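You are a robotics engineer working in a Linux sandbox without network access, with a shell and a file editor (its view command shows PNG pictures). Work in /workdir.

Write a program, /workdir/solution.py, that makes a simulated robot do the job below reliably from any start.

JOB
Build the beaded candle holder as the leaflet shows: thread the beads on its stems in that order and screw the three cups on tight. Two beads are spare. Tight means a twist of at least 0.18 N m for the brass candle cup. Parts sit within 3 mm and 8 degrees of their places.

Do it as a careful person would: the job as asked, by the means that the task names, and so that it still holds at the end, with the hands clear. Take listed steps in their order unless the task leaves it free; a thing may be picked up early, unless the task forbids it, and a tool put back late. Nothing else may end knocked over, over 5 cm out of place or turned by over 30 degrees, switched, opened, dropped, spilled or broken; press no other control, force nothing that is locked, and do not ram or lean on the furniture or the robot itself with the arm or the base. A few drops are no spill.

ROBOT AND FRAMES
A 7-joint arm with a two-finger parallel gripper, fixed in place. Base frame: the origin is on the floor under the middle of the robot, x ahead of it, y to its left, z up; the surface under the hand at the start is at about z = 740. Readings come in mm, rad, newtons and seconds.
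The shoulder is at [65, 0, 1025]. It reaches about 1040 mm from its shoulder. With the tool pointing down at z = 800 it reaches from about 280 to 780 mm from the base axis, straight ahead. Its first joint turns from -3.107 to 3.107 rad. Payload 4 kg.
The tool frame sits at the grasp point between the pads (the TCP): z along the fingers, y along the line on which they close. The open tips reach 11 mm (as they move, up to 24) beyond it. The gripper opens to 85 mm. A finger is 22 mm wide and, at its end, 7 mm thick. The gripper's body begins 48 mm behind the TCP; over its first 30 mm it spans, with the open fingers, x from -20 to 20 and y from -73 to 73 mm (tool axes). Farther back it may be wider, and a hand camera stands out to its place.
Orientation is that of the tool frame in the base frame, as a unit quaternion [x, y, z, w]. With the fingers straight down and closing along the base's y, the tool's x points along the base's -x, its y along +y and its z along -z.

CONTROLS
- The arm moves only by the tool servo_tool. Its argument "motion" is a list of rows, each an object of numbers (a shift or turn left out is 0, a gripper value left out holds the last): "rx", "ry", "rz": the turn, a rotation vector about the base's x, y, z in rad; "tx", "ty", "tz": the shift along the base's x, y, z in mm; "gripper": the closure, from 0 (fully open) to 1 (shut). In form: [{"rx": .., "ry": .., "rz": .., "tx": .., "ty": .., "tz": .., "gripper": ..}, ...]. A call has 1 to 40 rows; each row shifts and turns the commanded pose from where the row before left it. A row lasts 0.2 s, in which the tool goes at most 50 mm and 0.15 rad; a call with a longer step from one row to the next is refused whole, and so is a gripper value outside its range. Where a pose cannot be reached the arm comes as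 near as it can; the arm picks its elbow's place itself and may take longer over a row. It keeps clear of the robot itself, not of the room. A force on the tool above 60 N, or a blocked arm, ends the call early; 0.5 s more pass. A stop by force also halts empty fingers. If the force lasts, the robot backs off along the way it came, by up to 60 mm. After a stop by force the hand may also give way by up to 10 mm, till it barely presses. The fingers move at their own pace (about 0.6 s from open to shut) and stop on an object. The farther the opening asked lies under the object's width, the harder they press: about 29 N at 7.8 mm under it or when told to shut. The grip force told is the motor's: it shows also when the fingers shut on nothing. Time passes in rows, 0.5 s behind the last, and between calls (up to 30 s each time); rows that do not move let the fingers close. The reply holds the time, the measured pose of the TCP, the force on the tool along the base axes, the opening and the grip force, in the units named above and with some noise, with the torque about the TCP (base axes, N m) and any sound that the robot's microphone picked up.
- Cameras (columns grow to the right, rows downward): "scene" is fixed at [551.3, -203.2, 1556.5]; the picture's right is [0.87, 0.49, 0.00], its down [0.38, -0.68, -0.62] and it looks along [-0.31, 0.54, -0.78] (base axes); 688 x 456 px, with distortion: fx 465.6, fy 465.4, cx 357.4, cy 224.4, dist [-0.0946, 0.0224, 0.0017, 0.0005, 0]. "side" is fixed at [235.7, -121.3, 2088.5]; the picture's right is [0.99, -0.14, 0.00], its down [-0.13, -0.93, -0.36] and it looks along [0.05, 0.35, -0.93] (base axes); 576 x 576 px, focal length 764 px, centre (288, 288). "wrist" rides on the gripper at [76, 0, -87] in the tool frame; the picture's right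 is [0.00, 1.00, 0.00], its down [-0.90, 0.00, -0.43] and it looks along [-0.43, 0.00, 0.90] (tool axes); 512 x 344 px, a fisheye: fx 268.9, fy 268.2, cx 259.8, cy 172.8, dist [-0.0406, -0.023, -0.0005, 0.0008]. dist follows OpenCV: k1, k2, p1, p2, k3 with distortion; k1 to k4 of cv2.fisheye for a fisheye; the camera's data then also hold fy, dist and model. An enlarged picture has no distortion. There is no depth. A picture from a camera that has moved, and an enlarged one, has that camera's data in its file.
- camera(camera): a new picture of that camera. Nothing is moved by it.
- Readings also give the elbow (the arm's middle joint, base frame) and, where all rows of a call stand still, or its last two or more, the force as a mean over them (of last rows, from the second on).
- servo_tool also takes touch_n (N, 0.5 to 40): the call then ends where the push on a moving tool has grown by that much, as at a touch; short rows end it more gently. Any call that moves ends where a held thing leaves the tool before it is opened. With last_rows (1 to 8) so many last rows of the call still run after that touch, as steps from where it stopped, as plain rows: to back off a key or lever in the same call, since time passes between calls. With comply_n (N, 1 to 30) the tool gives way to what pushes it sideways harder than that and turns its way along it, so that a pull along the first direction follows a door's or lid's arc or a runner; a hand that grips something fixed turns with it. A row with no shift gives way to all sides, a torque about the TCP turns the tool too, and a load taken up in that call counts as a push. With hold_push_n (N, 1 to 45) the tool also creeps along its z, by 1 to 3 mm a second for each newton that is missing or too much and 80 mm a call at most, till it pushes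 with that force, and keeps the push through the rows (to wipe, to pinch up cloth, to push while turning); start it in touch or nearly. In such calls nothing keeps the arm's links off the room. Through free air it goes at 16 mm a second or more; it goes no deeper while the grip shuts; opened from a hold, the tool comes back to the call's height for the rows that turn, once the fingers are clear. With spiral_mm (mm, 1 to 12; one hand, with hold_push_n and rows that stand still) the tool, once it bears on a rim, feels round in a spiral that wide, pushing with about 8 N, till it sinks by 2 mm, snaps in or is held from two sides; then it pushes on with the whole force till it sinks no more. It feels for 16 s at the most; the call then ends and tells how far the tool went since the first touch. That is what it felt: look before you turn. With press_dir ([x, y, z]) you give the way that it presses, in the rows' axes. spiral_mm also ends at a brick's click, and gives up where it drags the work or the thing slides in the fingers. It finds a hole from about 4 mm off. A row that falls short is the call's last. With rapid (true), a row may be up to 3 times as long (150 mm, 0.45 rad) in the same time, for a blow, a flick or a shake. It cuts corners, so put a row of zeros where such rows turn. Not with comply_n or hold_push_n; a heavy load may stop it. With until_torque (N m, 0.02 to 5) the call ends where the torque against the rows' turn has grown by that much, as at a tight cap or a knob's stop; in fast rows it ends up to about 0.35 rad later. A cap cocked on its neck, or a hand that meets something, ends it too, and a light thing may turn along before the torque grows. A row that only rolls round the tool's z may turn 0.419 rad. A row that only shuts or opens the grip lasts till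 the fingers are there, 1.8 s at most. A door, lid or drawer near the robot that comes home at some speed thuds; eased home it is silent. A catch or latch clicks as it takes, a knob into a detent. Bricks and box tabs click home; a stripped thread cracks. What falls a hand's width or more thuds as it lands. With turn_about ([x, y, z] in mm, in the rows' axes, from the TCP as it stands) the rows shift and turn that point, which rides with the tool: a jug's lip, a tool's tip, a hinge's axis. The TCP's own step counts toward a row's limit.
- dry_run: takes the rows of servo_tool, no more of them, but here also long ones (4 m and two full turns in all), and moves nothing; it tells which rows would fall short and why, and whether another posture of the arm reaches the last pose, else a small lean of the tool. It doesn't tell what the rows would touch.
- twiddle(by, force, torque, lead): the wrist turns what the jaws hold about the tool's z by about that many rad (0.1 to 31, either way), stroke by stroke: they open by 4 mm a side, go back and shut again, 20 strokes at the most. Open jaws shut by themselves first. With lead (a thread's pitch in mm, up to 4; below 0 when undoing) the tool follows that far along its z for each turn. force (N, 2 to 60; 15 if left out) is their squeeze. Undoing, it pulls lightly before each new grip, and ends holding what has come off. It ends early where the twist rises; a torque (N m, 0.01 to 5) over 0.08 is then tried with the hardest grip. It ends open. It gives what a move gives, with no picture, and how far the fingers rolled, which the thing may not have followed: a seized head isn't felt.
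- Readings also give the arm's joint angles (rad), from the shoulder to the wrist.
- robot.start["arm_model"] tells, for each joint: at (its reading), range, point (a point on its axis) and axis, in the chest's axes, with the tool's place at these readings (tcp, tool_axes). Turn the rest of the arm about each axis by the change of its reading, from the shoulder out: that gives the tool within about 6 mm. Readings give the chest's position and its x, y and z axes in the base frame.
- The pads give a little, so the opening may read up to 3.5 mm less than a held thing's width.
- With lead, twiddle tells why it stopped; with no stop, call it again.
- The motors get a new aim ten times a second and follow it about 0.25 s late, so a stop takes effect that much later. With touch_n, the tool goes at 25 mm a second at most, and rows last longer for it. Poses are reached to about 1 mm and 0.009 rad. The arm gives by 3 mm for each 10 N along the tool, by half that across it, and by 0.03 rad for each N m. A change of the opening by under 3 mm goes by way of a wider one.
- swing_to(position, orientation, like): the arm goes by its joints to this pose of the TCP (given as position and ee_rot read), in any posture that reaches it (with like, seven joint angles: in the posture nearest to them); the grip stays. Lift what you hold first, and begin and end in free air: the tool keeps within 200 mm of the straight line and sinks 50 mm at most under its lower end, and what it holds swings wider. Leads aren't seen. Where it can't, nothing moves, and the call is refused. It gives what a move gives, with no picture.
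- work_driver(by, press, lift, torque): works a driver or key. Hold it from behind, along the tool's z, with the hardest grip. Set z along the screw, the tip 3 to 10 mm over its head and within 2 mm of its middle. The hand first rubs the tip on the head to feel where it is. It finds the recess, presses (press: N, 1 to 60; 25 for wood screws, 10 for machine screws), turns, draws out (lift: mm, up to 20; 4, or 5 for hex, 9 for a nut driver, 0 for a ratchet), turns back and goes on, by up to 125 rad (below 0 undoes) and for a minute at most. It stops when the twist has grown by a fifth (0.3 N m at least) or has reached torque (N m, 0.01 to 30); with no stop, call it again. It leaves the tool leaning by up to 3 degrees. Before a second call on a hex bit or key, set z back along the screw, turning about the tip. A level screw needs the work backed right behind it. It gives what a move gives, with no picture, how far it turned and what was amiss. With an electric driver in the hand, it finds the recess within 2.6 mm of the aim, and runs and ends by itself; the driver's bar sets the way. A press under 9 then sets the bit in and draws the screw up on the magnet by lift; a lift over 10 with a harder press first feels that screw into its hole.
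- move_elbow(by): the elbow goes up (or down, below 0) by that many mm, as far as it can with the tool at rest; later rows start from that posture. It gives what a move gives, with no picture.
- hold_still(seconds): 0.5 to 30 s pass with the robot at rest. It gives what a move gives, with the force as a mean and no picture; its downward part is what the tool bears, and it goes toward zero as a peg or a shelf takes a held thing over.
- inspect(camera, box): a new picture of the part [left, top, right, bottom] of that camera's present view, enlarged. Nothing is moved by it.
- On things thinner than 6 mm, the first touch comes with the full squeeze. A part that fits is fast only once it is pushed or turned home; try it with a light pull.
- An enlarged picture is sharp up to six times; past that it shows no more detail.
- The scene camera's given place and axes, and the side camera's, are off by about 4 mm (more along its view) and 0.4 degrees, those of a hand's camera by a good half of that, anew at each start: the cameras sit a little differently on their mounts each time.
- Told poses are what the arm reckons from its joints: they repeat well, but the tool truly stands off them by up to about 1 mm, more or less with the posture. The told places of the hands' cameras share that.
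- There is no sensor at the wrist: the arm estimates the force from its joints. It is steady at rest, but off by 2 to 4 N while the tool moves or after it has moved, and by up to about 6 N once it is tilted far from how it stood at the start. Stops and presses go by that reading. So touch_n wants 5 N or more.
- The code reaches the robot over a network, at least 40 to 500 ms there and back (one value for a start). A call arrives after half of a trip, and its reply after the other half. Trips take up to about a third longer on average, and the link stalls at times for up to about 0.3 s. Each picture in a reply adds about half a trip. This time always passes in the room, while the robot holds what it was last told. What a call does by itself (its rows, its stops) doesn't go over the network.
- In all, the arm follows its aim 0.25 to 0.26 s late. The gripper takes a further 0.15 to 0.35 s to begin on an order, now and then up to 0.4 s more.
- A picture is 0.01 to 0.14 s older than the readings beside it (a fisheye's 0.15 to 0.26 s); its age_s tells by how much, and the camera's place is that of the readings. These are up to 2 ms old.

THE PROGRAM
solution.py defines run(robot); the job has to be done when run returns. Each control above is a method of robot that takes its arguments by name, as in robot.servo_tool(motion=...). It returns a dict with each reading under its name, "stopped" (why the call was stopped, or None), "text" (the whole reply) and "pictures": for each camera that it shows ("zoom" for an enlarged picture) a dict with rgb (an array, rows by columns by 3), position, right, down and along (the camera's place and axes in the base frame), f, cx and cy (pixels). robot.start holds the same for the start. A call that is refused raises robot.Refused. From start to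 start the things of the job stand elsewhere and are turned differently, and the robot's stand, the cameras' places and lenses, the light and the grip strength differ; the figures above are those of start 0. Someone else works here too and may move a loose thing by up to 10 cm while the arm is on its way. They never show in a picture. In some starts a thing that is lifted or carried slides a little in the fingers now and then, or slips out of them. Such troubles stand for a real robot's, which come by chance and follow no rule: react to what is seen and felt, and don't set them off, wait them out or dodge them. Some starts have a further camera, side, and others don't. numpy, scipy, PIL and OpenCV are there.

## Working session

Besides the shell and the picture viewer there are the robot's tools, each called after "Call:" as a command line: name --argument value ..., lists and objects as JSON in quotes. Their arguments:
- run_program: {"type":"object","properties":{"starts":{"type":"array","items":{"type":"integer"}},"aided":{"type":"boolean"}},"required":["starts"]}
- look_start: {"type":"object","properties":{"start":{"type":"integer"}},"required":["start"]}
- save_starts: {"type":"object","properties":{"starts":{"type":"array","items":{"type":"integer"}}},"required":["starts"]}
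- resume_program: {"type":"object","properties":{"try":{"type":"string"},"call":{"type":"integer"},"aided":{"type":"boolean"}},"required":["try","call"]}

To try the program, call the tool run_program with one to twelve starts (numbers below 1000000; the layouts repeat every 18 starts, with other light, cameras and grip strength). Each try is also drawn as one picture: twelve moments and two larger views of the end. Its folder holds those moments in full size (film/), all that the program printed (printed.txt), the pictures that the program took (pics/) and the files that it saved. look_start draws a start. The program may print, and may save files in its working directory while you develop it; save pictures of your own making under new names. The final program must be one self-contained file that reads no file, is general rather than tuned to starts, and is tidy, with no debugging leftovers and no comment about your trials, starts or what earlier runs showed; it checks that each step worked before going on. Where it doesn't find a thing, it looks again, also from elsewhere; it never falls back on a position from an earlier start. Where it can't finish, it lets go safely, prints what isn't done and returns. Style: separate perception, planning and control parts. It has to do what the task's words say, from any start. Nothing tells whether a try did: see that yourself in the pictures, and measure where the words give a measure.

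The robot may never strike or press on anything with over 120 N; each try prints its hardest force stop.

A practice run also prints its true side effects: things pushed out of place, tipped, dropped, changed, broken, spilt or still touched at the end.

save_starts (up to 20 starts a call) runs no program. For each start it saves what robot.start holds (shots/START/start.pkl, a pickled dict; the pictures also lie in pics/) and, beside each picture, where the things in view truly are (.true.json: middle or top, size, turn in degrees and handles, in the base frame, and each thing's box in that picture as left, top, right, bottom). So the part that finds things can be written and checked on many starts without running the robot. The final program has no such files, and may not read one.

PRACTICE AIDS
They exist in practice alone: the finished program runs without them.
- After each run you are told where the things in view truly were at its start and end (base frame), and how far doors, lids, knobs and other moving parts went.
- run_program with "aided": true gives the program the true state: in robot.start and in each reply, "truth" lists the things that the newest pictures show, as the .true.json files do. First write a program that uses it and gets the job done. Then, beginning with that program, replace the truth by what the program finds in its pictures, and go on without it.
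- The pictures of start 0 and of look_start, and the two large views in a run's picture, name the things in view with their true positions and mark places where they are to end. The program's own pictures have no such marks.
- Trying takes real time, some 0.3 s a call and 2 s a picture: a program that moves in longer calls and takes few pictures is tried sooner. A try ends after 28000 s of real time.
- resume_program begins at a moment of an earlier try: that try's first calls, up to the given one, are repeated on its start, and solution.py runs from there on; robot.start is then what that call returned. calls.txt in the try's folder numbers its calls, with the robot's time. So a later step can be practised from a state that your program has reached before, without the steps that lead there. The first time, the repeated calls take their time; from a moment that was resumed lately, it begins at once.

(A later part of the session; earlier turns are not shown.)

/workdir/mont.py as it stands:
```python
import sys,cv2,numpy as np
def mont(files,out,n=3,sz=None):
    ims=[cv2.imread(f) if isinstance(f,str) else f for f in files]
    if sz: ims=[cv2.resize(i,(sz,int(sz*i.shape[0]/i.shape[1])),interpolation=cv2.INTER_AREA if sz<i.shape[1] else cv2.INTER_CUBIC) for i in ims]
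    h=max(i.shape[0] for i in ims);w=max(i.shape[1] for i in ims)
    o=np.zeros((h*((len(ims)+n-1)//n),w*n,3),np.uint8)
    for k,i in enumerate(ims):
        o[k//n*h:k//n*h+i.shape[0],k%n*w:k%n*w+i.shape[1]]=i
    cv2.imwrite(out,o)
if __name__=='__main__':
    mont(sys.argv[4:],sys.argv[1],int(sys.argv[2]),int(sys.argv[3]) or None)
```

```bash
cd /workdir; cat src/55_planner.py; cat src/50_arm_model.py
```

```text
@dataclass
class Grasp:
    """Where the tool closes from that opening on that width; the part may turn out narrower by `give`."""
    pose: Pose
    width: float
    opening: float
    cost: float = 0.0
    give: float = 4.0

    @property
    def hover(self):
        return self.pose.shifted(-50 * self.pose.axis)


@dataclass
class Threading:
    """The tool's axes that hold a part upright over a stem, and how deep the stem may enter before it is let go."""
    axes: np.ndarray
    held: Part
    tip: np.ndarray
    depth: float = 0.0
    cost: float = 0.0

    def at(self, depth):
        """The tool's pose when the tip is so far inside the part."""
        middle = self.tip + UP * (self.held.kind.shape.height / 2 - depth)
        return Pose(middle - self.axes @ self.held.pose.p, self.axes)

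    def depth_at(self, tool):
        return float(self.at(0).p[2] - tool.p[2])

    def viewing(self, camera):
        """A pose beside the tip, from which the camera (given in the tool frame) sees both tip and part."""
        shape, outward = self.held.kind.shape, heading(azimuth_of(self.axes[:, 1]) + np.pi / 2)
        sight = self.axes @ (self.held.pose.p - camera)
        lean = np.arctan2(sight @ outward, -sight[2])
        back = (self.held.kind.ball + 9) / np.cos(lean) + (14 + shape.height / 2) * np.tan(lean)
        return self.at(-14).shifted(-outward * float(np.clip(back, 8, 45)))


class Planner:
    """Chooses poses and paths that the arm reaches and that keep the hand off everything on the bench."""
    TILTS = np.radians([0, 3, 6, 10, -6, -12, 15, 21, -20, 28, 36, 43, 50])
    LYING_TILTS = np.radians([0, 20, 30, 40, 48, 55, -20, -30, -36, -42])
    PUSH_LEANS = np.radians(sorted(itertools.product((0, 20, 35, 50, 62, -20, -35), (0, 25, -25, 45, -45)),
                                   key=np.linalg.norm))
    MARGIN, HOPELESS = 14.0, 25.0

    def __init__(self, reach, bench, camera):
        self.reach, self.bench, self.camera = reach, bench, camera

    def clearance(self, pose, opening, balls, held=None):
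        """The gap between the hand, forearm and held part, and the balls; for the hand's body also the table."""
        hand = Hand(pose, opening)
        gap = hand.bottoms()[4:].min() - self.bench.level - MAT
        near = balls[np.linalg.norm(balls[:, :3] - (pose.p - 150 * pose.axis), axis=1) < 270]
        if len(near):
            gap = min(gap, (hand.distances(near[:, :3]) - near[:, 3]).min())
            if held:
                gaps = np.linalg.norm(near[:, :3] - pose.to_world(held.pose.p), axis=1) - near[:, 3] - held.kind.ball
                gap = min(gap, gaps.min())
        if len(balls):
            wrist = pose.p - self.reach.hand * pose.axis
            forearm = self.reach.elbow(pose) - wrist
            share = np.clip((balls[:, :3] - wrist) @ forearm / (forearm @ forearm), 0, 1)
            gaps = np.linalg.norm(balls[:, :3] - wrist - share[:, None] * forearm, axis=1) - balls[:, 3] - 65
            gap = min(gap, gaps.min())
        return float(gap)

    def is_free(self, pose, opening=85.0, held=None):
        return self.reach.spare(pose) > 4 and self.clearance(pose, opening, self.bench.balls(), held) > self.MARGIN

    def route(self, start, goal, opening, held=None):
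        """The poses to go through, ending with the goal, or None.

        Only if need be does the wrist straighten, or the hand stay for a stretch as near to things as at its ends.
        """
        terms = (Reach.MIN_BEND, 0.0), (0.0, 0.0), (0.0, 90.0)
        return next(filter(None, (self._route(start, goal, opening, held, *term) for term in terms)), None)

    def _route(self, start, goal, opening, held, least_bend, stretch):
        balls = self.bench.balls()
        ends = [(pose, self.clearance(pose, opening, balls, held), min(0, self.reach.spare(pose)))
                for pose in (start, goal)]
        checked = {}

        def allowed(pose):
            away = [np.linalg.norm(pose.p - end.p) for end, _, _ in ends]
            margin = min(self.MARGIN, *(gap - 2.5 + 0.15 * max(0, d - stretch) for d, (_, gap, _) in zip(away, ends)))
            slack = min(0, *(spare - 3 + 0.05 * d for d, (_, _, spare) in zip(away, ends)))
            return self.reach.spare(pose, least_bend) >= slack and self.clearance(pose, opening, balls, held) >= margin

        def open_way(a, b):
            if (id(a), id(b)) not in checked:
                at, length, angle = self.reach.between(a, b)
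                shares = np.linspace(0, 1, int(max(length / 10, angle / 0.07)) + 2)
                checked[id(a), id(b)] = all(allowed(at(s)) for s in np.r_[shares[::4], shares])
            return checked[id(a), id(b)]

        hubs = [[]] + [[self.lookout(self.reach.bearing(pose.p), radius, height)]
                       for pose in (start, goal) for radius, height in ((520, 250), (470, 360))]
        hubs += [hubs[1] + hubs[3], hubs[2] + hubs[4]]
        ways = itertools.product(self._exits(start), hubs, self._exits(goal))
        paths = [out + hub + back[::-1] + [goal] for out, hub, back in ways]
        paths.sort(key=lambda path: sum(np.linalg.norm(a.p - b.p) + 70 for a, b in zip([start] + path, path)))
        return next((path for path in paths if all(open_way(a, b) for a, b in zip([start] + path, path))), None)

    def _lifts(self, pose):
        """Poses straight above one. Where the arm is too short for them, the tool leans outward."""
        lean = turn(deg(18) * np.cross(heading(self.reach.bearing(pose.p)), UP))
        lifts = [Pose(np.r_[pose.p[:2], self.bench.level + height], pose.R) for height in (130, 190, 250, 340)]
        return [lift if self.reach.spare(lift) > 0 else Pose(lift.p, lean @ lift.R)
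                for lift in lifts if lift.p[2] > pose.p[2] + 10]

    def _exits(self, pose):
        """Ways from a pose into free air: none, up, back along the fingers, or first away from the stems."""
        holder = self.bench.holder
        ways = [[]] + [[lift] for lift in self._lifts(pose)]
        ways += [[pose.shifted(-pose.axis * back)] for back in (40, 120, 220)]
        if holder and self.bench.on_foot(pose.p, 45) and pose.p[2] < self.bench.level + 130:
            aside = pose.shifted(holder.R @ [0, 25 * np.sign(holder.to_local(pose.p)[1]), 15])
            ways += [[aside, lift] for lift in self._lifts(aside)]
        return ways

    def lookout(self, bearing, radius, height, tilt=0.0):
        place = self.reach.shoulder + heading(bearing) * radius
        return Pose(np.r_[place[:2], self.bench.level + height], tool_axes(bearing, tilt))

    def views_of(self, point, distance, turns, tilts, opening=85.0, held=None):
        """Free poses that have the point so far from the camera, a little above the middle of the picture."""
        ahead = self.camera + distance * heading(0) * -np.sin(deg(17)) + distance * UP * np.cos(deg(17))
        for swivel, tilt in itertools.product(turns, tilts):
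            axes = tool_axes(self.reach.bearing(point) + deg(swivel), deg(tilt))
            pose = Pose(point - axes @ ahead, axes)
            if self.is_free(pose, opening, held):
                yield pose

    @staticmethod
    def favourite(part):
        """The side from which to come at a part; it changes after each failure."""
        return deg((0, 50, -50, 95, -95)[part.failures % 5])

    def _pinch(self, axes, contact, width, floors):
        """The tool's pose that has the contact well inside the pads and the finger tips above the floors."""
        tip = Hand.tip(width)
        spots = grid(np.arange(-7, 8.0), [0.0])[0, :, None] + UP * (tip - np.arange(1.0, 17.5, 0.5))[:, None]
        corners = np.array([(x, y * (width / 2 + 9), tip) for x in (-11, 11) for y in (-1, 1)])
        free = np.ones(spots.shape[:2], bool)
        for point, normal in floors:
            free &= (contact - point) @ normal - spots @ (axes.T @ normal) + (corners @ (axes.T @ normal)).min() >= 1.9
        if not free.any():
            return None, 0.0
        inset = tip - spots[..., 2]
        hold = np.where(free, 1 / (1.6 / (11 - np.abs(spots[..., 0])) + 1 / inset) - 0.08 * np.abs(spots[..., 0]), -9)
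        best = np.unravel_index(hold.argmax(), hold.shape)
        return Pose(contact - axes @ spots[best], axes), float(hold[best])

    def _sides(self):
        return azimuth_of(self.bench.holder.R[:, 0]) + np.radians(np.arange(0, 360, 15))

    def _proper_pinches(self, part):
        """Ways to take a standing, overturned or lying part, as the arguments of _pinch."""
        kind, pose = part.kind, part.pose
        floors = [(UP * (pose.p[2] - kind.shape.reach(pose, -UP)), UP)]
        if pose.axis[2] > np.cos(deg(35)):
            floors.append((pose.to_world(UP * kind.floor), pose.axis))
            ways = [(swing(UP, pose.axis) @ tool_axes(side, tilt), kind.hold, kind.width)
                    for side in self._sides() for tilt in self.TILTS]
        elif pose.axis[2] < -np.cos(deg(35)):
            floors.append((pose.to_world(UP * CUP_NUT.floor), -pose.axis))
            ways = [(tool_axes(side, tilt), CUP_NUT.hold, CUP_NUT.width)
                    for side in self._sides() for tilt in np.radians([48, 55])]
        else:
            along = azimuth_of(pose.axis)
            ways = [(tool_axes(along + swivel, tilt), kind.hold, kind.width)
                    for swivel in np.radians([0, 180, 8, -8, 172, -172]) for tilt in self.LYING_TILTS]
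            if part.name == "cup":
                floors.append((pose.to_world(UP * kind.floor), pose.axis))
            elif abs(pose.axis[2]) < 0.3:
                ways += [(tool_axes(along + swivel, tilt), 0.0, kind.shape.height)
                         for swivel in (np.pi / 2, -np.pi / 2) for tilt in self.TILTS]
        return [(axes, pose.to_world(UP * hold), width, floors) for axes, hold, width in ways]

    def _rough_pinches(self, part):
        """Ways to take a part by its outermost points from any side, just to get it out of a corner."""
        corners = part.pose.to_world(part.kind.shape.corners)
        floors = [(UP * corners[:, 2].min(), UP)]
        if not self.bench.on_foot(part.pose.p):
            floors.append(self.bench.nearest_wall(part.pose.p))
        for side in self._sides():
            closing = heading(side + np.pi / 2)
            across = corners @ closing
            near, far = (corners[np.abs(across - end) < 0.5].mean(0) for end in (across.min(), across.max()))
            if np.linalg.norm(np.cross(far - near, closing)) < 16:
                for tilt in self.LYING_TILTS:
                    yield tool_axes(side, tilt), (near + far) / 2, float(np.ptp(across)), floors

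    def _reachable(self, part, pinches, present):
        """The pinches that the arm can reach, as grasps whose cost takes no note of the things around yet."""
        for axes, contact, width, floors in pinches:
            tool, firmness = self._pinch(axes, contact, width, floors)
            if firmness > 1 and min(self.reach.spare(tool), self.reach.spare(tool.shifted(-50 * tool.axis))) > 3:
                swivel = abs(self.reach.facing(tool) - self.reach.bearing(part.pose.p) - self.favourite(part))
                change = Rotation.from_matrix(present.R.T @ axes).magnitude() if present else 0.0
                yield Grasp(tool, width, width + 16, swivel / deg(50) + angle_between(tool.axis, -UP) / deg(12)
                            + max(0.0, 2.5 - firmness) + max(0.0, 15 - self.reach.spare(tool)) / 5
                            + min(1.0, change / deg(12)))

    def _cheapest(self, part, stem, grasps):
        """The grasp that costs least, counting the room round the fingers and the way on to the stem."""
        balls, best, onward = self.bench.without(part).balls(), None, {}
        for grasp in sorted(grasps, key=lambda grasp: grasp.cost):
            if best and grasp.cost >= best.cost:
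                break
            way = [grasp.pose.shifted(move) for move in [*np.outer((0, -12, -25, -50), grasp.pose.axis), UP * 40]]
            for spread, wanted in ((16, 5.0), (10, 2.0), (6, 0.5)):
                gap = min(self.clearance(pose, grasp.width + spread, balls) for pose in way)
                if gap > wanted:
                    break
            else:
                continue
            held = Part(part.name, end_toward(-UP, part.name, grasp.pose.inverse() @ part.pose), width=grasp.width)
            key = tuple(np.round(30 * held.pose.axis))
            if key not in onward:
                threading = self.threading(held, stem)
                onward[key] = threading.cost if threading else 7 + self.landing_cost(held)
            grasp.opening = grasp.width + spread
            grasp.cost += onward[key] + max(0.0, 12 - gap) ** 2 / 12 + (16 - spread) ** 2 / 36
            if best is None or grasp.cost < best.cost:
                best = grasp
        return best

    def grasp(self, part, stem, present=None):
        """The best way to take a part that is to go on a stem; a hand that is already `present` is rather kept."""
        for pinches, give in ((self._proper_pinches, 4.0), (self._rough_pinches, 12.0)):
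            if grasp := self._cheapest(part, stem, self._reachable(part, pinches(part), present)):
                return replace(grasp, give=give)
        return None

    def _slides_freely(self, part, move):
        """Whether a part that is pushed by a move keeps off the stems, the other parts and the side of the foot."""
        bench, radius = self.bench.without(part), part.kind.shape.radius
        places = part.pose.p + np.outer(np.linspace(0, 1, 9), move)
        others = np.array(bench.tips + [other.pose.p for other in bench.parts])
        gaps = np.linalg.norm((places[:, None] - others)[..., :2], axis=-1)
        at_wall = not bench.on_foot(places[0]) and bench.on_foot(places[1:], radius).any()
        return ((gaps >= np.minimum(gaps[0] - 1, radius + 18)).all()
                and not (at_wall and unit(move) @ bench.nearest_wall(places[0])[1] < -0.1))

    def _strokes(self, part, way):
        """Poses of the shut fingers just behind a part that is to go that way: low down, else hooked over its top."""
        corners, backs = part.pose.to_world(part.kind.shape.corners), np.arange(45.0, 0.0, -1.5)
        sweep = corners[::3] + backs[:, None, None] * way
        heights = corners[:, 2].min() + 3, corners[:, 2].max() - 5
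        for height, (tilt, lean), side in itertools.product(heights, self.PUSH_LEANS, self._sides()[::2]):
            axes = tool_axes(side, tilt) @ turn([lean, 0, 0])
            pose = Pose(part.pose.p - Hand.tip(0.0) * axes[:, 2], axes)
            if self.reach.spare(pose) < 3:
                continue
            pose = pose.shifted(UP * (height - Hand(pose, 0.0).bottoms()[:2].min()))
            hand = Hand(pose, 0.0)
            clear = list(itertools.takewhile(lambda points: hand.distances(points).min() > 2.5, sweep))
            if 0 < len(clear) < len(sweep):
                pose = pose.shifted(corners[0] - clear[-1][0])
                if self.bench.on_foot(part.pose.p) or not self.bench.on_foot(pose.to_world(UP * Hand.tip(0.0)), 12):
                    yield pose

    def pushes(self, part):
        """Strokes (from, to) of the shut fingers that bring a part away from the stems, the most useful first."""
        def room(point):
            x, y, _ = self.bench.holder.to_local(point)
            return np.hypot(max(abs(x) - STEM_PITCH, 0), min(y, 80)) + 0.3 * abs(x) - 0.5 * np.clip(y, -40, 40)

        balls, strokes = self.bench.without(part).balls(), {}
        balls[balls[:, 3] > 12, 3] -= 3
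        moves = [(room(part.pose.p + length * heading(side)) - room(part.pose.p), length, side)
                 for length in (15, 28, 45, 65) for side in self._sides()[::2]]
        for gain, length, side in sorted(moves, reverse=True):
            way = heading(side)
            if gain > 3 and self._slides_freely(part, length * way):
                if side not in strokes:
                    strokes[side] = list(self._strokes(part, way))
                for start in strokes[side]:
                    poses = [start.shifted(along * way) for along in np.linspace(length + 3, 0, 6)]
                    poses += [start.shifted(-back * start.axis) for back in (50, 25, 12)]
                    if all(self.reach.spare(p) > 3 and self.clearance(p, 0.0, balls) > 1.5 for p in poses):
                        yield start, poses[0]
                        break

    def threading(self, held, stem):
        """How to bring a held part down a stem, or None if it lies too askew in the fingers."""
        axis, shape, tip = held.pose.axis, held.kind.shape, self.bench.tips[stem]
        tilt = np.arctan2(axis[0], -axis[2])
        if held.name == "cup":
            if angle_between(axis, -UP) > deg(4) or np.hypot(*held.pose.p[:2]) > 2.5:
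                return None
        elif not deg(-44) < tilt < deg(57) or abs(axis[1]) > np.sin(deg(18)):
            return None
        top, balls = self.bench.stack_top(stem), self.bench.balls()
        on_stem = np.linalg.norm(balls[:, :2] - tip[:2], axis=1) < 1
        balls = balls[~(on_stem & (balls[:, 3] > 5) & (balls[:, 2] > top - 30))]
        opening, best = held.width + 14, None
        for away, swivel in sorted((abs(s - self.favourite(held)), s) for s in np.radians(np.arange(-120, 121, 15))):
            cost = away / deg(60) + max(0.0, -tilt - deg(15)) / deg(8) + max(0.0, tilt - deg(35)) / deg(10)
            if best and cost >= best.cost:
                break
            axes = tool_axes(azimuth_of(self.bench.holder.R[:, 1]) + swivel, tilt)
            plan = Threading(swing(axes @ axis, UP) @ axes, held, tip)
            lowest = Hand(plan.at(0), held.width).bottoms()[:2].min()
            deepest = CUP_LEAD_IN + 2 if held.name == "cup" else min(52.0, tip[2] - top - 2, lowest - top - 2)
            viewing = plan.viewing(self.camera)
            gap = min(self.clearance(pose, opening, balls) for pose in (viewing, plan.at(0)))
            for depth in np.linspace(deepest / 6, deepest, 6):
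                deeper = self.clearance(plan.at(depth), opening, balls)
                if deeper < 4:
                    break
                plan.depth, gap = float(depth), min(gap, deeper)
            spare = min(self.reach.spare(pose) for pose in (viewing, plan.at(-45), plan.at(plan.depth)))
            if gap < 4 or spare < 3 or plan.depth < min(deepest - 0.1, shape.height + 2):
                continue
            plan.cost = cost + (deepest - plan.depth) / 15 + max(0.0, 10 - gap) / 4 + max(0.0, 15 - spare) / 8
            if best is None or plan.cost < best.cost:
                best = plan
        return best

    def dish_grasp(self, stem):
        """The pads on the rim of a cup's dish, where they have the longest lever."""
        cup, width = self.bench.seat(stem).p, 2 * KINDS["cup"].shape.radius
        return Grasp(Pose(cup + UP * (Hand.tip(width) - 11.2), tool_axes(self.reach.bearing(cup))), width, width + 16)

    @staticmethod
    def _landing(held):
        """The tool's tilt for putting a held part down, and by how much the part then misses standing upright."""
        axis = held.pose.axis
        tilt = float(np.clip(np.arctan2(axis[0], -axis[2]), deg(-40), deg(54)))
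        return tilt, angle_between(tool_axes(0, tilt) @ axis, UP)

    def landing_cost(self, held):
        tilt, askew = self._landing(held)
        return self.HOPELESS if askew > deg(20) else abs(tilt) / deg(40) + askew / deg(3)

    def _put(self, held, spot, side, standing):
        """The tool's pose that has a held part on a spot, with the camera toward that side."""
        tilt = self._landing(held)[0] if standing else 0.0
        axes = tool_axes(side, tilt)
        axis = axes @ held.pose.axis
        if standing:
            axes = swing(axis, UP + heading(side) * (axis @ heading(side)) * (abs(tilt) > deg(39))) @ axes
        elif held.name != "cup":
            level = swing(axis, axis * [1, 1, 0]) @ axes
            axes = level if abs(level[2, 1]) < np.sin(deg(20)) else axes
        height = held.kind.shape.reach(Pose(spot, axes @ held.pose.R), -UP)
        pose = Pose(spot + UP * height - axes @ held.pose.p, axes)
        return pose.shifted(UP * max(0.0, spot[2] + 1 - Hand(pose, held.width).bottoms().min()))

    def _landings(self, held, present, standing):
        """Poses with room to put a held part down and to take it again, one for each bare spot, best first."""
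        balls, options, used = self.bench.balls(), [], set()
        for (key, spot), swivel in itertools.product(self.bench.spots.items(), np.radians(np.arange(-135, 136, 22.5))):
            bearing = self.reach.bearing(spot)
            pose = self._put(held, spot, bearing + swivel, standing)
            if min(self.reach.spare(pose), self.reach.spare(pose.shifted(UP * 50))) > 8:
                mouth = abs(wrap(azimuth_of(-pose.R @ held.pose.axis) - bearing))
                awry = 0.0 if standing else 3 * (mouth if held.name == "cup" else min(mouth, np.pi - mouth))
                options.append((abs(swivel - self.favourite(held)) / deg(60) + flat_distance(spot, present.p) / 400
                                + awry + abs(self.reach.radius(spot) - 570) / 80, len(options), key, pose))
        for margin, (_, _, key, pose) in itertools.product((16, 8), sorted(options)):
            again = Pose(pose.to_world(held.pose.p) + UP * 20, tool_axes(self.reach.bearing(pose.p)))
            way = (pose, pose.shifted(UP * 50), pose.shifted(-50 * pose.axis), again)
            if key not in used and all(self.clearance(p, held.width + 16, balls, held) > margin for p in way):
                used.add(key)
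                yield pose

    def landing(self, held, present, stem):
        """The tool's pose that stands a held part on a bare spot, else lays it where the next grasp can right it."""
        tilt, askew = self._landing(held)
        if askew < deg(32 if held.name == "cup" else 22) or abs(tilt) < deg(30) and askew < deg(40):
            if pose := next(self._landings(held, present, standing=True), None):
                return pose
        poses = list(itertools.islice(self._landings(held, present, standing=False), 40))
        for pose in poses:
            grasp = self.grasp(Part(held.name, end_toward(UP, held.name, pose @ held.pose)), stem)
            if grasp and grasp.cost < self.HOPELESS:
                return pose
        return poses[0] if poses else None


# ======================================================================================
# Planning
# ======================================================================================

class Reach:
    """What the arm can reach, and how the tool goes from one pose to the next."""
    MAX_ROLL = deg(140)
    MIN_BEND, MAX_BEND = deg(14), deg(108)

    def __init__(self, start):
        model = start["arm_model"]
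        points = np.array(model["point"], float) + start["chest position"]
        self.shoulder = np.r_[points[0, :2], points[1, 2]]
        self.upper = np.linalg.norm(points[3] - points[1])
        self.fore = np.linalg.norm(points[5] - points[3])
        self.hand = np.linalg.norm(np.array(model["tcp"]) - model["point"][5])

    def bearing(self, point):
        return azimuth_of(point - self.shoulder)

    def radius(self, point):
        return flat_distance(point, self.shoulder)

    def facing(self, pose):
        """Azimuth of the camera's side of the hand, on the branch that the last joint allows."""
        bearing = self.bearing(pose.p - self.hand * pose.axis)
        return bearing + wrap(azimuth_of(pose.R[:, 1]) + np.pi / 2 - bearing)

    def elbow(self, pose):
        """Where the elbow is when it stands as high as it can."""
        line = pose.p - self.hand * pose.axis - self.shoulder
        span, out = np.linalg.norm(line), unit(line)
        along = (self.upper ** 2 - self.fore ** 2 + span ** 2) / (2 * span)
        return self.shoulder + out * along + unit(UP - out * out[2]) * np.sqrt(max(self.upper ** 2 - along ** 2, 0))

    def spare(self, pose, least_bend=MIN_BEND):
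        """How far a pose lies inside the arm's limits, in mm or half degrees; negative outside."""
        wrist = pose.p - self.hand * pose.axis
        span = np.linalg.norm(wrist - self.shoulder)
        room = min(self.upper + self.fore - 14 - span, span - 270, self.radius(wrist) - 230)
        if room < 0:
            return room
        bend = angle_between(wrist - self.elbow(pose), pose.axis)
        roll = abs(self.facing(pose) - self.bearing(wrist))
        return min(room, 2 * np.degrees(min(self.MAX_BEND - bend, bend - least_bend, self.MAX_ROLL - roll)))

    def between(self, a, b):
        """The motion from a to b as a function of 0..1, with its length and its turn."""
        spin = self.facing(b) - self.facing(a)
        rest = Rotation.from_matrix(turn(-spin * UP) @ b.R @ a.R.T).as_rotvec()

        def at(s):
            return Pose(a.p + s * (b.p - a.p), turn(s * spin * UP) @ turn(s * rest) @ a.R)
        return at, float(np.linalg.norm(b.p - a.p)), abs(spin) + float(np.linalg.norm(rest))
```

```bash
cd /workdir; P=runs/057_start131/pics; python3 mont.py v/a.png 4 400 $P/166_wrist.png $P/167_zoom.png $P/176_wrist.png $P/177_zoom.png $P/180_wrist.png $P/182_wrist.png $P/185_zoom.png $P/195_wrist.png; cat $P/167_zoom.json; echo; cat $P/177_zoom.json; echo; cat $P/185_zoom.json
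```

```text
{"position": [194.5, 789.3, 921.2], "right": [0.9659, -0.2592, 0.0018], "down": [-0.2553, -0.95, 0.18], "along": [-0.0449, -0.1743, -0.9837], "f": 1561.7, "cx": 278.8, "cy": 248.5, "age_s": 0.181}
{"position": [169.5, 785.3, 918.6], "right": [0.8689, 0.495, -0.0001], "down": [0.4865, -0.854, 0.1841], "along": [0.091, -0.16, -0.9829], "f": 1544.6, "cx": 275.7, "cy": 257.8, "age_s": 0.183}
{"position": [193.4, 834.7, 925.8], "right": [0.9868, -0.1621, -0.0038], "down": [-0.1599, -0.9765, 0.1449], "along": [-0.0272, -0.1424, -0.9895], "f": 1516.3, "cx": 278.5, "cy": 504.8, "age_s": 0.194}
```

View /workdir/v/a.png

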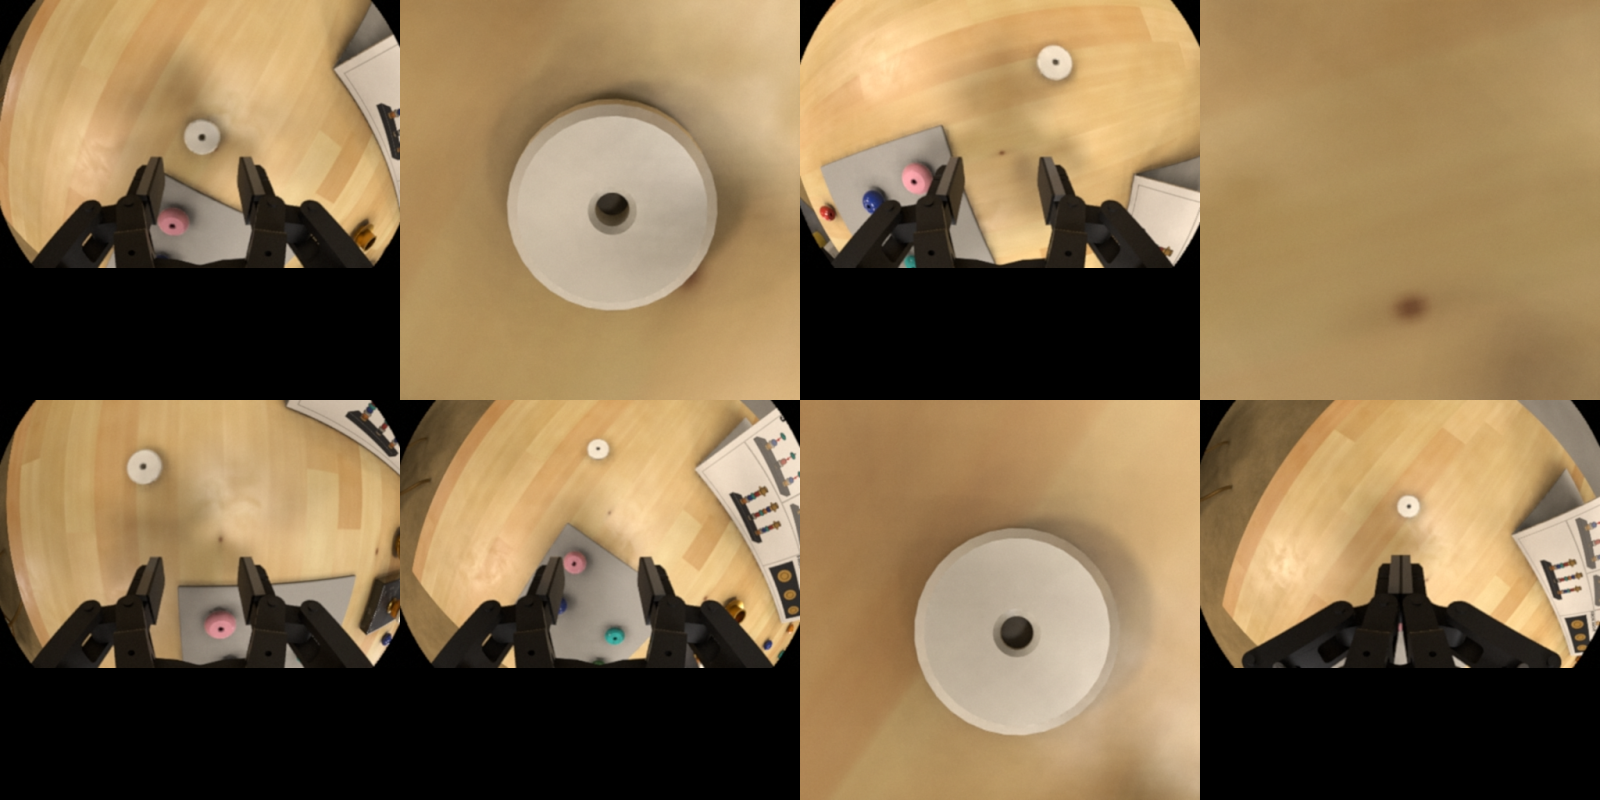

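```bash
cd /workdir; cat src/40_parts.py; cat dev.py
```

```text
# Leans of a fallen part's axis in degrees, each with the number of sides to try. A cup rests at 54 or 110 degrees.
BEAD_LEANS = {20: 8, 50: 16, 70: 16, 90: 16}
CUP_LEANS = {20: 8, 38: 16, 54: 32, 68: 16, 82: 16, 96: 16, 111: 40, 165: 8}
NEAR_LEANS = {0: 1, 6: 6, 12: 10}
CLOSE_DETAIL = 5.0


def ramp(x, low, high):
    return np.clip((x - low) / (high - low), 0, 1)


def tints(colours, grey):
    """For logarithmic colours: the saturation, and how well each fits each coloured kind of part."""
    chroma = -np.diff(colours, axis=-1) - grey
    hue, saturation = np.degrees(np.arctan2(chroma[..., 1], chroma[..., 0])), np.linalg.norm(chroma, axis=-1)
    return saturation, {name: ramp(np.abs((hue - middle + 180) % 360 - 180), half + 5, half - 5)
                        * ramp(saturation, least, least + 0.15) for name, (middle, half, least) in HUES.items()}


class TopView:
    """A wide picture redrawn as seen from straight above, at the height of the loose parts' middles."""
    STEP, HEIGHT, STEEPEST = 2.0, 12.0, deg(54)

    def __init__(self, view, bench, held=None):
        self.view, self.bench, self.eye = view, bench, view.camera.p
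        span = min(460.0, (self.eye[2] - bench.level) * np.tan(self.STEEPEST))
        offsets = np.arange(-span, span, self.STEP)
        self.cells = grid(self.eye[0] + offsets, self.eye[1] + offsets, bench.level + self.HEIGHT)
        colours, shown = log_colours(view, self.cells)
        balls = np.vstack([bench.stem_balls(stem) + [0, 0, 0, 1.5] for stem in range(3)])
        if held:
            balls = np.vstack([balls, balls_at(view.hand.pose.to_world(held.pose.p), held.kind.ball + 6)])
        self.valid = (shown & ~blocked(view, self.cells, balls) & ~bench.behind_board(self.eye, self.cells)
                      & (unit(self.eye - self.cells)[..., 2] > np.cos(self.STEEPEST)) & bench.in_work_area(self.cells))
        foot = bench.on_foot(self.at_height(self.cells, FOOT[2]), 3) | bench.on_foot(self.at_height(self.cells, 0), 3)
        chroma = -np.diff(colours, axis=-1)
        self.wood = self.valid & ~foot & (np.linalg.norm(chroma - WOOD, axis=-1) < 0.16)
        wood = np.median(colours[self.wood], axis=0) if self.wood.sum() > 300 else 5.24 - np.r_[0, np.cumsum(WOOD)]
        self.grey = GREY - np.diff(wood) - WOOD
        saturation, self.fits = tints(colours, self.grey)
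        light = colours.mean(-1) - wood.mean()
        self.dark = ramp(light, -0.45, -0.7) * ~foot
        self.fits["black"] = ramp(light, -0.6, -0.9) * ramp(saturation, 0.4, 0.25) * ~foot
        self.fits["pink"] *= ramp(light, -0.5, -0.3)
        self.coloured = np.max(list(self.fits.values()), axis=0)
        pale = ramp(saturation, 0.2, 0.12)
        self.white = self.standing_out(colours, 11, 20, 0.5 * foot) * self.mean(pale, self.disc(11))[0]
        self.blue, self.dull = colours[..., 2] - wood[2], ramp(saturation, 0.28, 0.18)
        busy, share = self.mean(np.maximum(self.coloured, pale * ramp(light, 0.05, 0.15)), self.disc(14))
        near_white = cv2.dilate(self.white, self.disc(8).astype(np.uint8))
        self.vacant = (share > 0.97) & (busy < 0.17) & (near_white < 0.34)
        self.wood &= (light > -0.3) & (self.coloured < 0.3)

    def at_height(self, points, height):
        """Where the lines of sight through the points are so high above the table."""
        drop = self.eye[2] - self.bench.level - height
        return self.eye + (points - self.eye) * drop / np.maximum(self.eye[2] - points[..., 2:], 1)

    def disc(self, outer, inner=-1.0):
        reach = int(outer / self.STEP)
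        radius = np.hypot(*np.mgrid[-reach:reach + 1, -reach:reach + 1]) * self.STEP
        return ((radius <= outer) & (radius > inner)).astype(np.float32)

    def mean(self, layer, kernel):
        """The mean of a layer over the valid cells under a kernel, and the share of them that is valid."""
        weights = kernel / kernel.sum()
        total, share = (cv2.filter2D(image.astype(np.float32), -1, weights, borderType=cv2.BORDER_CONSTANT)
                        for image in (layer * self.valid, self.valid))
        return total / np.maximum(share, 1e-3), share

    def standing_out(self, colours, inner, outer, extra):
        """How clearly each cell is the middle of a disc that is bluer and brighter than its surroundings all round."""
        blue, light = (cv2.GaussianBlur(layer, (0, 0), 0.7) for layer in (colours[..., 2], colours.mean(-1)))
        steps = []
        for angle in np.arange(12) * np.pi / 6:
            near, far = (np.round(heading(angle)[:2] * radius / self.STEP).astype(int) for radius in (inner, outer))
            bluer, brighter = (np.roll(layer, near, (0, 1)) - np.roll(layer, far, (0, 1)) for layer in (blue, light))
            steps.append(ramp(bluer - extra, 0.08, 0.22) * ramp(brighter, 0.02, 0.1))
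        return np.mean(steps, axis=0, dtype=np.float32) ** 2

    def at(self, layer, point):
        """The value of a layer where the picture shows a point."""
        column, row = np.round((self.at_height(point, self.HEIGHT) - self.cells[0, 0])[:2] / self.STEP).astype(int)
        return layer[row, column] if 0 <= min(row, column) and max(row, column) < len(layer) else 0

    def bare_spots(self):
        """Points of the table with nothing but wood around them."""
        bare = cv2.erode(self.wood.astype(np.uint8), self.disc(30).astype(np.uint8), borderValue=0)
        return list(self.at_height(self.cells[::12, ::12][bare[::12, ::12] > 0], 0.0))

    def resting_place(self, cell, shape):
        return self.at_height(cell, (FOOT[2] if self.bench.on_foot(cell) else 1.5) + shape.height / 2)

    def patches(self, name):
        """How much of a part's colour lies round each cell: all that shows of one that is half hidden or on edge."""
        if name in ("white", "black"):
            shade = np.clip(170 + 80 * self.blue if name == "white" else 60 - 80 * self.blue, 0, 255).astype(np.uint8)
            around = np.maximum(cv2.medianBlur(shade, 25), ndimage.grey_opening(shade, footprint=self.disc(20)))
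            level = ramp(self.blue, -0.3, -0.1) if name == "white" else ramp(self.blue, -0.8, -1.1)
            layer = ndimage.grey_opening(ramp(shade - around.astype(float), 8, 20) * level * self.dull, 4)
        else:
            layer = self.fits["orange" if name == "cup" else name]
        amount, share = self.mean(layer, self.disc(10))
        return cv2.GaussianBlur((amount - 0.12) * share, (0, 0), 1.5)

    def peaks(self, layer, least, radius):
        """The cells where a layer is above a level and highest within a radius."""
        return zip(*np.nonzero((layer > least) & (layer == cv2.dilate(layer, self.disc(radius).astype(np.uint8)))))

    def parts(self):
        """The loose parts that the picture shows."""
        peaks = []
        for name, kind in KINDS.items():
            radius = kind.shape.radius
            layer = self.coloured if name == "white" else self.fits["orange" if name == "cup" else name]
            inner, share = self.mean(layer, self.disc(radius, 3))
            outer, around = self.mean(self.dark if name == "black" else layer, self.disc(radius + 13, radius + 5))
            score = self.white - 1.5 * inner if name == "white" else inner - 1.2 * outer
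            score = score * (share > 0.55) * (around > 0.3)
            whole = (share > 0.92) & ((around > 0.75) & (outer < 0.3) if name == "black" else around > 0.55)
            bonus = 0.12 * (name == "cup")
            peaks += [(float(score[at]) + bonus, name, at, whole[at]) for at in self.peaks(score, 0.42, 10)]
        taken, found = [], []
        for score, name, at, whole in sorted(peaks, reverse=True):
            shape, cell = KINDS[name].shape, self.cells[at]
            if all(flat_distance(cell, other) > 0.8 * (shape.radius + radius) for other, radius in taken):
                taken.append((cell, shape.radius))
                place = self.resting_place(cell, shape)
                if whole:
                    detail = self.view.scale(place) * unit(self.eye - place)[2] ** 2
                    found.append(Part(name, Pose(place), detail, {name: score ** 2 * min(detail, 0.7)}))
        return found


def closeness(a, b):
    """The distance between two parts, as a share of the distance at which they touch."""
    return flat_distance(a.pose.p, b.pose.p) / (a.kind.shape.radius + b.kind.shape.radius)


def update_parts(bench, top):
    """Merge a top view into the list of loose parts: add new ones, move known ones, drop those that are gone.

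    A part that was measured from close by is left as it is.
    """
    def apart(part, seen):
        return closeness(replace(part, pose=Pose(top.at_height(part.pose.p, seen.pose.p[2] - bench.level))), seen)

    unseen, found = list(bench.parts), top.parts()
    for seen in found:
        known = min(unseen, key=lambda part: apart(part, seen), default=None)
        if known is None or apart(known, seen) > 0.75:
            bench.parts.append(seen)
            continue
        unseen.remove(known)
        if known.detail == CLOSE_DETAIL:
            continue
        for name, vote in seen.votes.items():
            known.votes[name] = known.votes.get(name, 0.0) + vote
        known.name = max(known.votes, key=known.votes.get)
        moved = flat_distance(known.pose.p, seen.pose.p) > 3 + 2.5 / seen.detail
        if known.name == seen.name and (seen.detail > known.detail or moved):
            known.pose, known.detail = seen.pose, seen.detail
    for part in unseen:
        displaced = any(closeness(part, seen) < (1.25 if seen.name == part.name else 0.95) for seen in found)
        if part.detail != CLOSE_DETAIL and (displaced or top.at(top.vacant, part.pose.p)):
            bench.parts.remove(part)


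def suspects(name, tops, bench):
    """Parts of that kind that several top views hint at apart from the known ones, the likeliest first."""
    layers = [(top, top.patches(name)) for top in tops]
    places = [top.resting_place(top.cells[at], KINDS[name].shape)
              for top, layer in layers for at in top.peaks(layer, 0.1, 20)]
    backed = [(sum(top.at(layer, place) for top, layer in layers), place) for place in places]
    taken = [part for part in bench.parts if part.is_sure]
    for backing, place in sorted(backed, key=lambda entry: -entry[0]):
        suspect = Part(name, Pose(place), 0.1, {name: 0.1})
        if backing > 0.1 and all(closeness(suspect, part) > 0.8 for part in taken):
            taken.append(suspect)
            print('   suspect',name,place,'%.2f'%backing)
            yield suspect


def colour_match(view, name, pose, grey):
    """Whether the surface of a part at that pose has the part's colour, glare left aside."""
    shape = KINDS[name].shape
    facing = (unit(pose.to_local(view.camera.p) - shape.points) * (shape.left + shape.right)).sum(1) > 0.7
    local = shape.points[facing & (np.hypot(*shape.points.T[:2]) > 6)] * 0.94
    colours, shown = log_colours(view, pose.to_world(local))
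    colours = colours[shown & view.unhidden(pose.to_world(local), 1.5)]
    if len(colours) < 20:
        return False
    saturation, fits = tints(colours, grey)
    light = colours.mean(-1)
    if name == "white":
        return np.mean(saturation < 0.3) > 0.6 and np.mean(light > 4.3) > 0.3
    if name == "black":
        return np.mean(saturation < 0.4) > 0.6 and np.mean(light < 4.4) > 0.2
    own, glare = fits["orange" if name == "cup" else name].mean(), np.mean((saturation < 0.4) & (light > 5))
    return own > max(0.12, 0.45 * (1 - glare))


def spun(shape, pose):
    """The poses that differ from this one by a turn about its axis and look different."""
    turns = np.arange(3) * 2 * np.pi / (3 * shape.sides) if shape.faceted else [0.0]
    return [Pose(pose.p, pose.R @ turn(angle * UP)) for angle in turns]


def best_fit(view, name, poses, grey):
    """The best fit of a part of the right colour that starts from one of the poses."""
    fits = [refine([view], KINDS[name].shape, pose) for pose in poses]
    return max((fit for fit in fits if fit.share > 0.3 and colour_match(view, name, fit.pose, grey)),
               key=lambda fit: fit.merit, default=None)


def fit_part(view, name, guesses, within, grey, rise=None, keep=4):
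    """The best fit of a part within so many mm of the guessed poses."""
    shape = KINDS[name].shape
    ranked = scan(view, shape, [pose for guess in guesses for pose in spun(shape, guess)], within, rise=rise)
    return best_fit(view, name, [pose for _, pose in ranked[:keep]], grey) or Fit(guesses[0])


def fit_by_hole(view, name, middle, grey):
    """The best fit of a bead that is turned about its middle until its hole lies on a ring in the picture."""
    shape, poses = KINDS[name].shape, []
    if shape.hollow or shape.faceted:
        return Fit(Pose(middle))
    leans = grid(*[np.radians(np.arange(-72, 73, 3))] * 2).reshape(-1, 3)
    leans = leans[np.linalg.norm(leans, axis=1) < deg(73)]
    axes = swing(UP, view.camera.p - middle) @ turn(leans)
    ring = np.array([heading(angle) for angle in np.arange(16) * np.pi / 8])
    inner, outer = (log_colours(view, middle + (ring * radius + UP * (shape.high - 1)) @ axes.transpose(0, 2, 1))[0]
                    for radius in (BORE - 0.6, BORE + 0.6))
    contrast = np.linalg.norm(inner - outer, axis=-1)
    scores = (contrast ** 2 / (contrast ** 2 + 0.3 ** 2)).mean(1)
    for _ in range(3):
        best = scores.argmax()
        poses.append(Pose(middle, axes[best]))
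        scores[np.linalg.norm(leans - leans[best], axis=1) < deg(15)] = 0
    return best_fit(view, name, poses, grey) or Fit(Pose(middle))


def better(fit, other, margin=0.0):
    """The other fit if it beats the first by the margin, else the first."""
    return other if other.merit > fit.merit + margin else fit


def in_doubt(fit, shape, support, hole):
    """A round bead shows much the same outline however it lies: only its hole tells."""
    return fit.support < support or fit.hole < hole and not (shape.hollow or shape.faceted)


def leanings(counts):
    """Turns that lean an axis by each of the angles, to so many sides."""
    return [turn(heading(2 * np.pi * side / sides) * deg(lean))
            for lean, sides in counts.items() for side in range(sides)]


def examine_loose(view, part, bench):
    """The exact pose of a part that lies on the table or on the holder's foot, or None if it is not there."""
    shape, eye = part.kind.shape, view.camera.p
    floors, within = [bench.level], 12
    if bench.on_foot(part.pose.p, 25):
        floors, within = [bench.level, bench.level + FOOT[2]], 20

    def lowered(pose, floor):
        return Pose(eye + (pose.p - eye) * (eye[2] - floor - shape.reach(pose, -UP)) / (eye[2] - pose.p[2]), pose.R)

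    def search(poses, keep):
        guesses = ([lowered(pose, floor + 2) for pose in poses] for floor in floors)
        return max((fit_part(view, part.name, some, within, bench.grey, UP, keep) for some in guesses),
                   key=lambda fit: fit.merit)

    fit = search([Pose(part.pose.p), part.pose], 3)
    if in_doubt(fit, shape, 0.75, 0.6):
        other = search([Pose(part.pose.p, axes) for axes in leanings(CUP_LEANS if shape.hollow else BEAD_LEANS)], 8)
        other = better(other, search([Pose(other.pose.p, other.pose.R @ axes) for axes in leanings(NEAR_LEANS)], 3))
        other = better(other, fit_by_hole(view, part.name, better(fit, other).pose.p, bench.grey))
        fit = better(fit, other, 0.03)
    bottom = fit.pose.p[2] - shape.reach(fit.pose, -UP)
    floor = min(floors, key=lambda floor: abs(bottom - floor - 2))
    print('   loose',part.name,fit.pose.p,'tilt %.0f sup %.2f hole %.2f share %.2f height %.1f floor %.0f'%(np.degrees(angle_between(fit.pose.axis,UP)),fit.support,fit.hole,fit.share,bottom-floor,floor))
    if fit.support < (0.48 if part.is_sure else 0.55) or not -8 < bottom - floor < 13:
        return None
    if any(flat_distance(tip, fit.pose.p) < 12 for tip in bench.tips):
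        return None
    pose = end_toward(UP, part.name, fit.pose)
    if angle_between(pose.axis, UP) < deg(4):
        pose = Pose(pose.p, swing(pose.axis, UP) @ pose.R)
    ring = [np.r_[pose.p[:2], floor] + heading(angle) * (shape.radius + 3) for angle in np.arange(24) * np.pi / 12]
    colours, _ = log_colours(view, np.array(ring))
    on_mat = np.mean(tints(colours, bench.grey)[0] < 0.19) > 0.55 and bottom > floor + 1 and floor == bench.level
    leaning = deg(7) < angle_between(pose.axis, UP) < deg(35)
    return lowered(pose, floor + (MAT if on_mat and not leaning else 0.0))


def examine_held(view, part, bench, on_stem=False):
    """The fit of the part between the fingers, which may have slid or turned there. A stem hides its hole."""
    tool, inside = view.hand.pose, part.pose
    fit = fit_part(view, part.name, [tool @ inside], 6, bench.grey)
    for angles in (np.arange(-90, 90, 12), np.arange(-24, 25, 6)):
        if not in_doubt(fit, part.kind.shape, *((0.5, 0.0) if on_stem else (0.65, 0.6))):
            break
        poses = [tool @ Pose(inside.p, turn([0, angle, 0]) @ inside.R) for angle in np.radians(angles)]
        other = fit_part(view, part.name, poses, 12, bench.grey, keep=8)
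        other = better(other, fit_by_hole(view, part.name, better(fit, other).pose.p, bench.grey))
        turned = np.arccos(min(1.0, abs(other.pose.axis @ fit.pose.axis)))
        fit = better(fit, other, 0.03 + 0.1 * turned)
        inside = tool.inverse() @ fit.pose
    return fit


def fit_capped_tip(view, guess, within, grey):
    """A stem's tip near a guess whose height is trusted, judging by the cup that covers it."""
    eye, rise = view.camera.p, UP * (KINDS["cup"].shape.height / 2 - CUP_LEAD_IN - 1)
    fit = fit_part(view, "cup", [Pose(guess + rise)], within, grey, UP)
    return Fit(Pose(eye + (fit.pose.p - eye) * (eye - guess - rise)[2] / (eye - fit.pose.p)[2] - rise), fit.support)


def examine_stack(view, stem, bench):
    """How far above its seat the last part of a stack sits, or None if it is not on the stem."""
    name, seat, best = bench.stacks[stem][-1], bench.seat(stem), None
    shape = KINDS[name].shape
    for gap in np.arange(0, bench.tips[stem][2] - seat.p[2] + shape.height / 2, 6):
        fit = fit_part(view, name, [seat.shifted(UP * gap)], 3, bench.grey, keep=2)
        sight = unit(fit.pose.p - view.camera.p)
        off = fit.pose.p - seat.p
        along = -(off[:2] @ sight[:2]) / (sight[:2] @ sight[:2] + 0.3 ** 2)
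        off = off + along * sight
        if fit.support > 0.4 and np.hypot(*off[:2]) < 3.5 and (best is None or fit.support > best[0] + 0.05):
            best = fit.support, float(off[2])
            print('   stack',name,off,'along %.1f sup %.2f hole %.2f'%(along,fit.support,fit.hole))
            if abs(off[2]) < 4:
                break
import glob,pickle,json,time,sys
def load(*names):
    g={'__name__':'__main__'}
    src=''.join(open(f).read() for f in sorted(glob.glob('/workdir/src/*.py')) if not names or any(n in f for n in names))
    import __main__; exec(compile(src,'sol','exec'),__main__.__dict__)
import numpy as np, cv2
np.set_printoptions(precision=2,suppress=True,linewidth=200)
def draw(view,shape,pose,im=None,col=(0,255,0),covers=()):
    import __main__ as M
    if im is None: im=np.ascontiguousarray(view.rgb[...,::-1])
    o=M.Outline(view,shape,pose,covers)
    for u in o.uv: cv2.circle(im,(int(round(u[0]*8)),int(round(u[1]*8))),8,col,-1,cv2.LINE_AA,3)
    return im
def loadlog(run):
    L=pickle.load(open(run+'/log.pkl','rb'))
    return L
def viewof(l,state=None):
    import __main__ as M
    p=dict(l['pic']); 
    if p['rgb'].ndim==1: p['rgb']=np.ascontiguousarray(cv2.imdecode(p['rgb'],1)[...,::-1])
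    st=state or l['state']; r=l['reply']
    if l['cam'] in('scene','side'): return M.View(p)
    return M.View(p,M.Pose(*st['cor']),M.Hand(toolof(l),r['opening']))
def toolof(l):
    import __main__ as M
    r=l['reply']; return M.Pose(np.array(r['position']),M.Rotation.from_quat(r['ee_rot']).as_matrix())
def benchof(st):
    import __main__ as M
    b=M.Bench(); b.level=st['level']; b.holder=M.Pose(*st['holder']); b.board=M.Pose(*st['board']); b.tips=list(st['tips']); b.stacks=tuple(list(x) for x in st['stacks'])
    b.parts=[M.Part(n,M.Pose(*p),d) for n,p,d in st['parts']]; return b
def truthof(i):
    t=json.load(open(f'/workdir/shots/{i%18}/pics/000_scene.true.json'))
    return t if isinstance(t,list) else t['things']
def jobof(run,n):
    import __main__ as M
    S=pickle.load(open(run+'/states.pkl','rb')); st=S[n]; start=S['start']
    class R: pass
    r=R(); r.start=start; j=M.Job(r); b=benchof(st); b.spots={tuple(p[:2]//30):p.astype(float) for p in st['spots']}; b.grey=st['grey']
    j.bench=b; j.planner.bench=b; j.arm.correction=M.Pose(*st['cor']); j.held=st['held'] and M.Part(st['held'][0],M.Pose(*st['held'][1]),width=M.KINDS[st['held'][0]].width)
    l=[l for l in loadlog(run) if l['n']<=n][-1]; j.arm.pose=j.arm.command=toolof(l); j.arm.opening=l['reply']['opening']
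    return j,l
```

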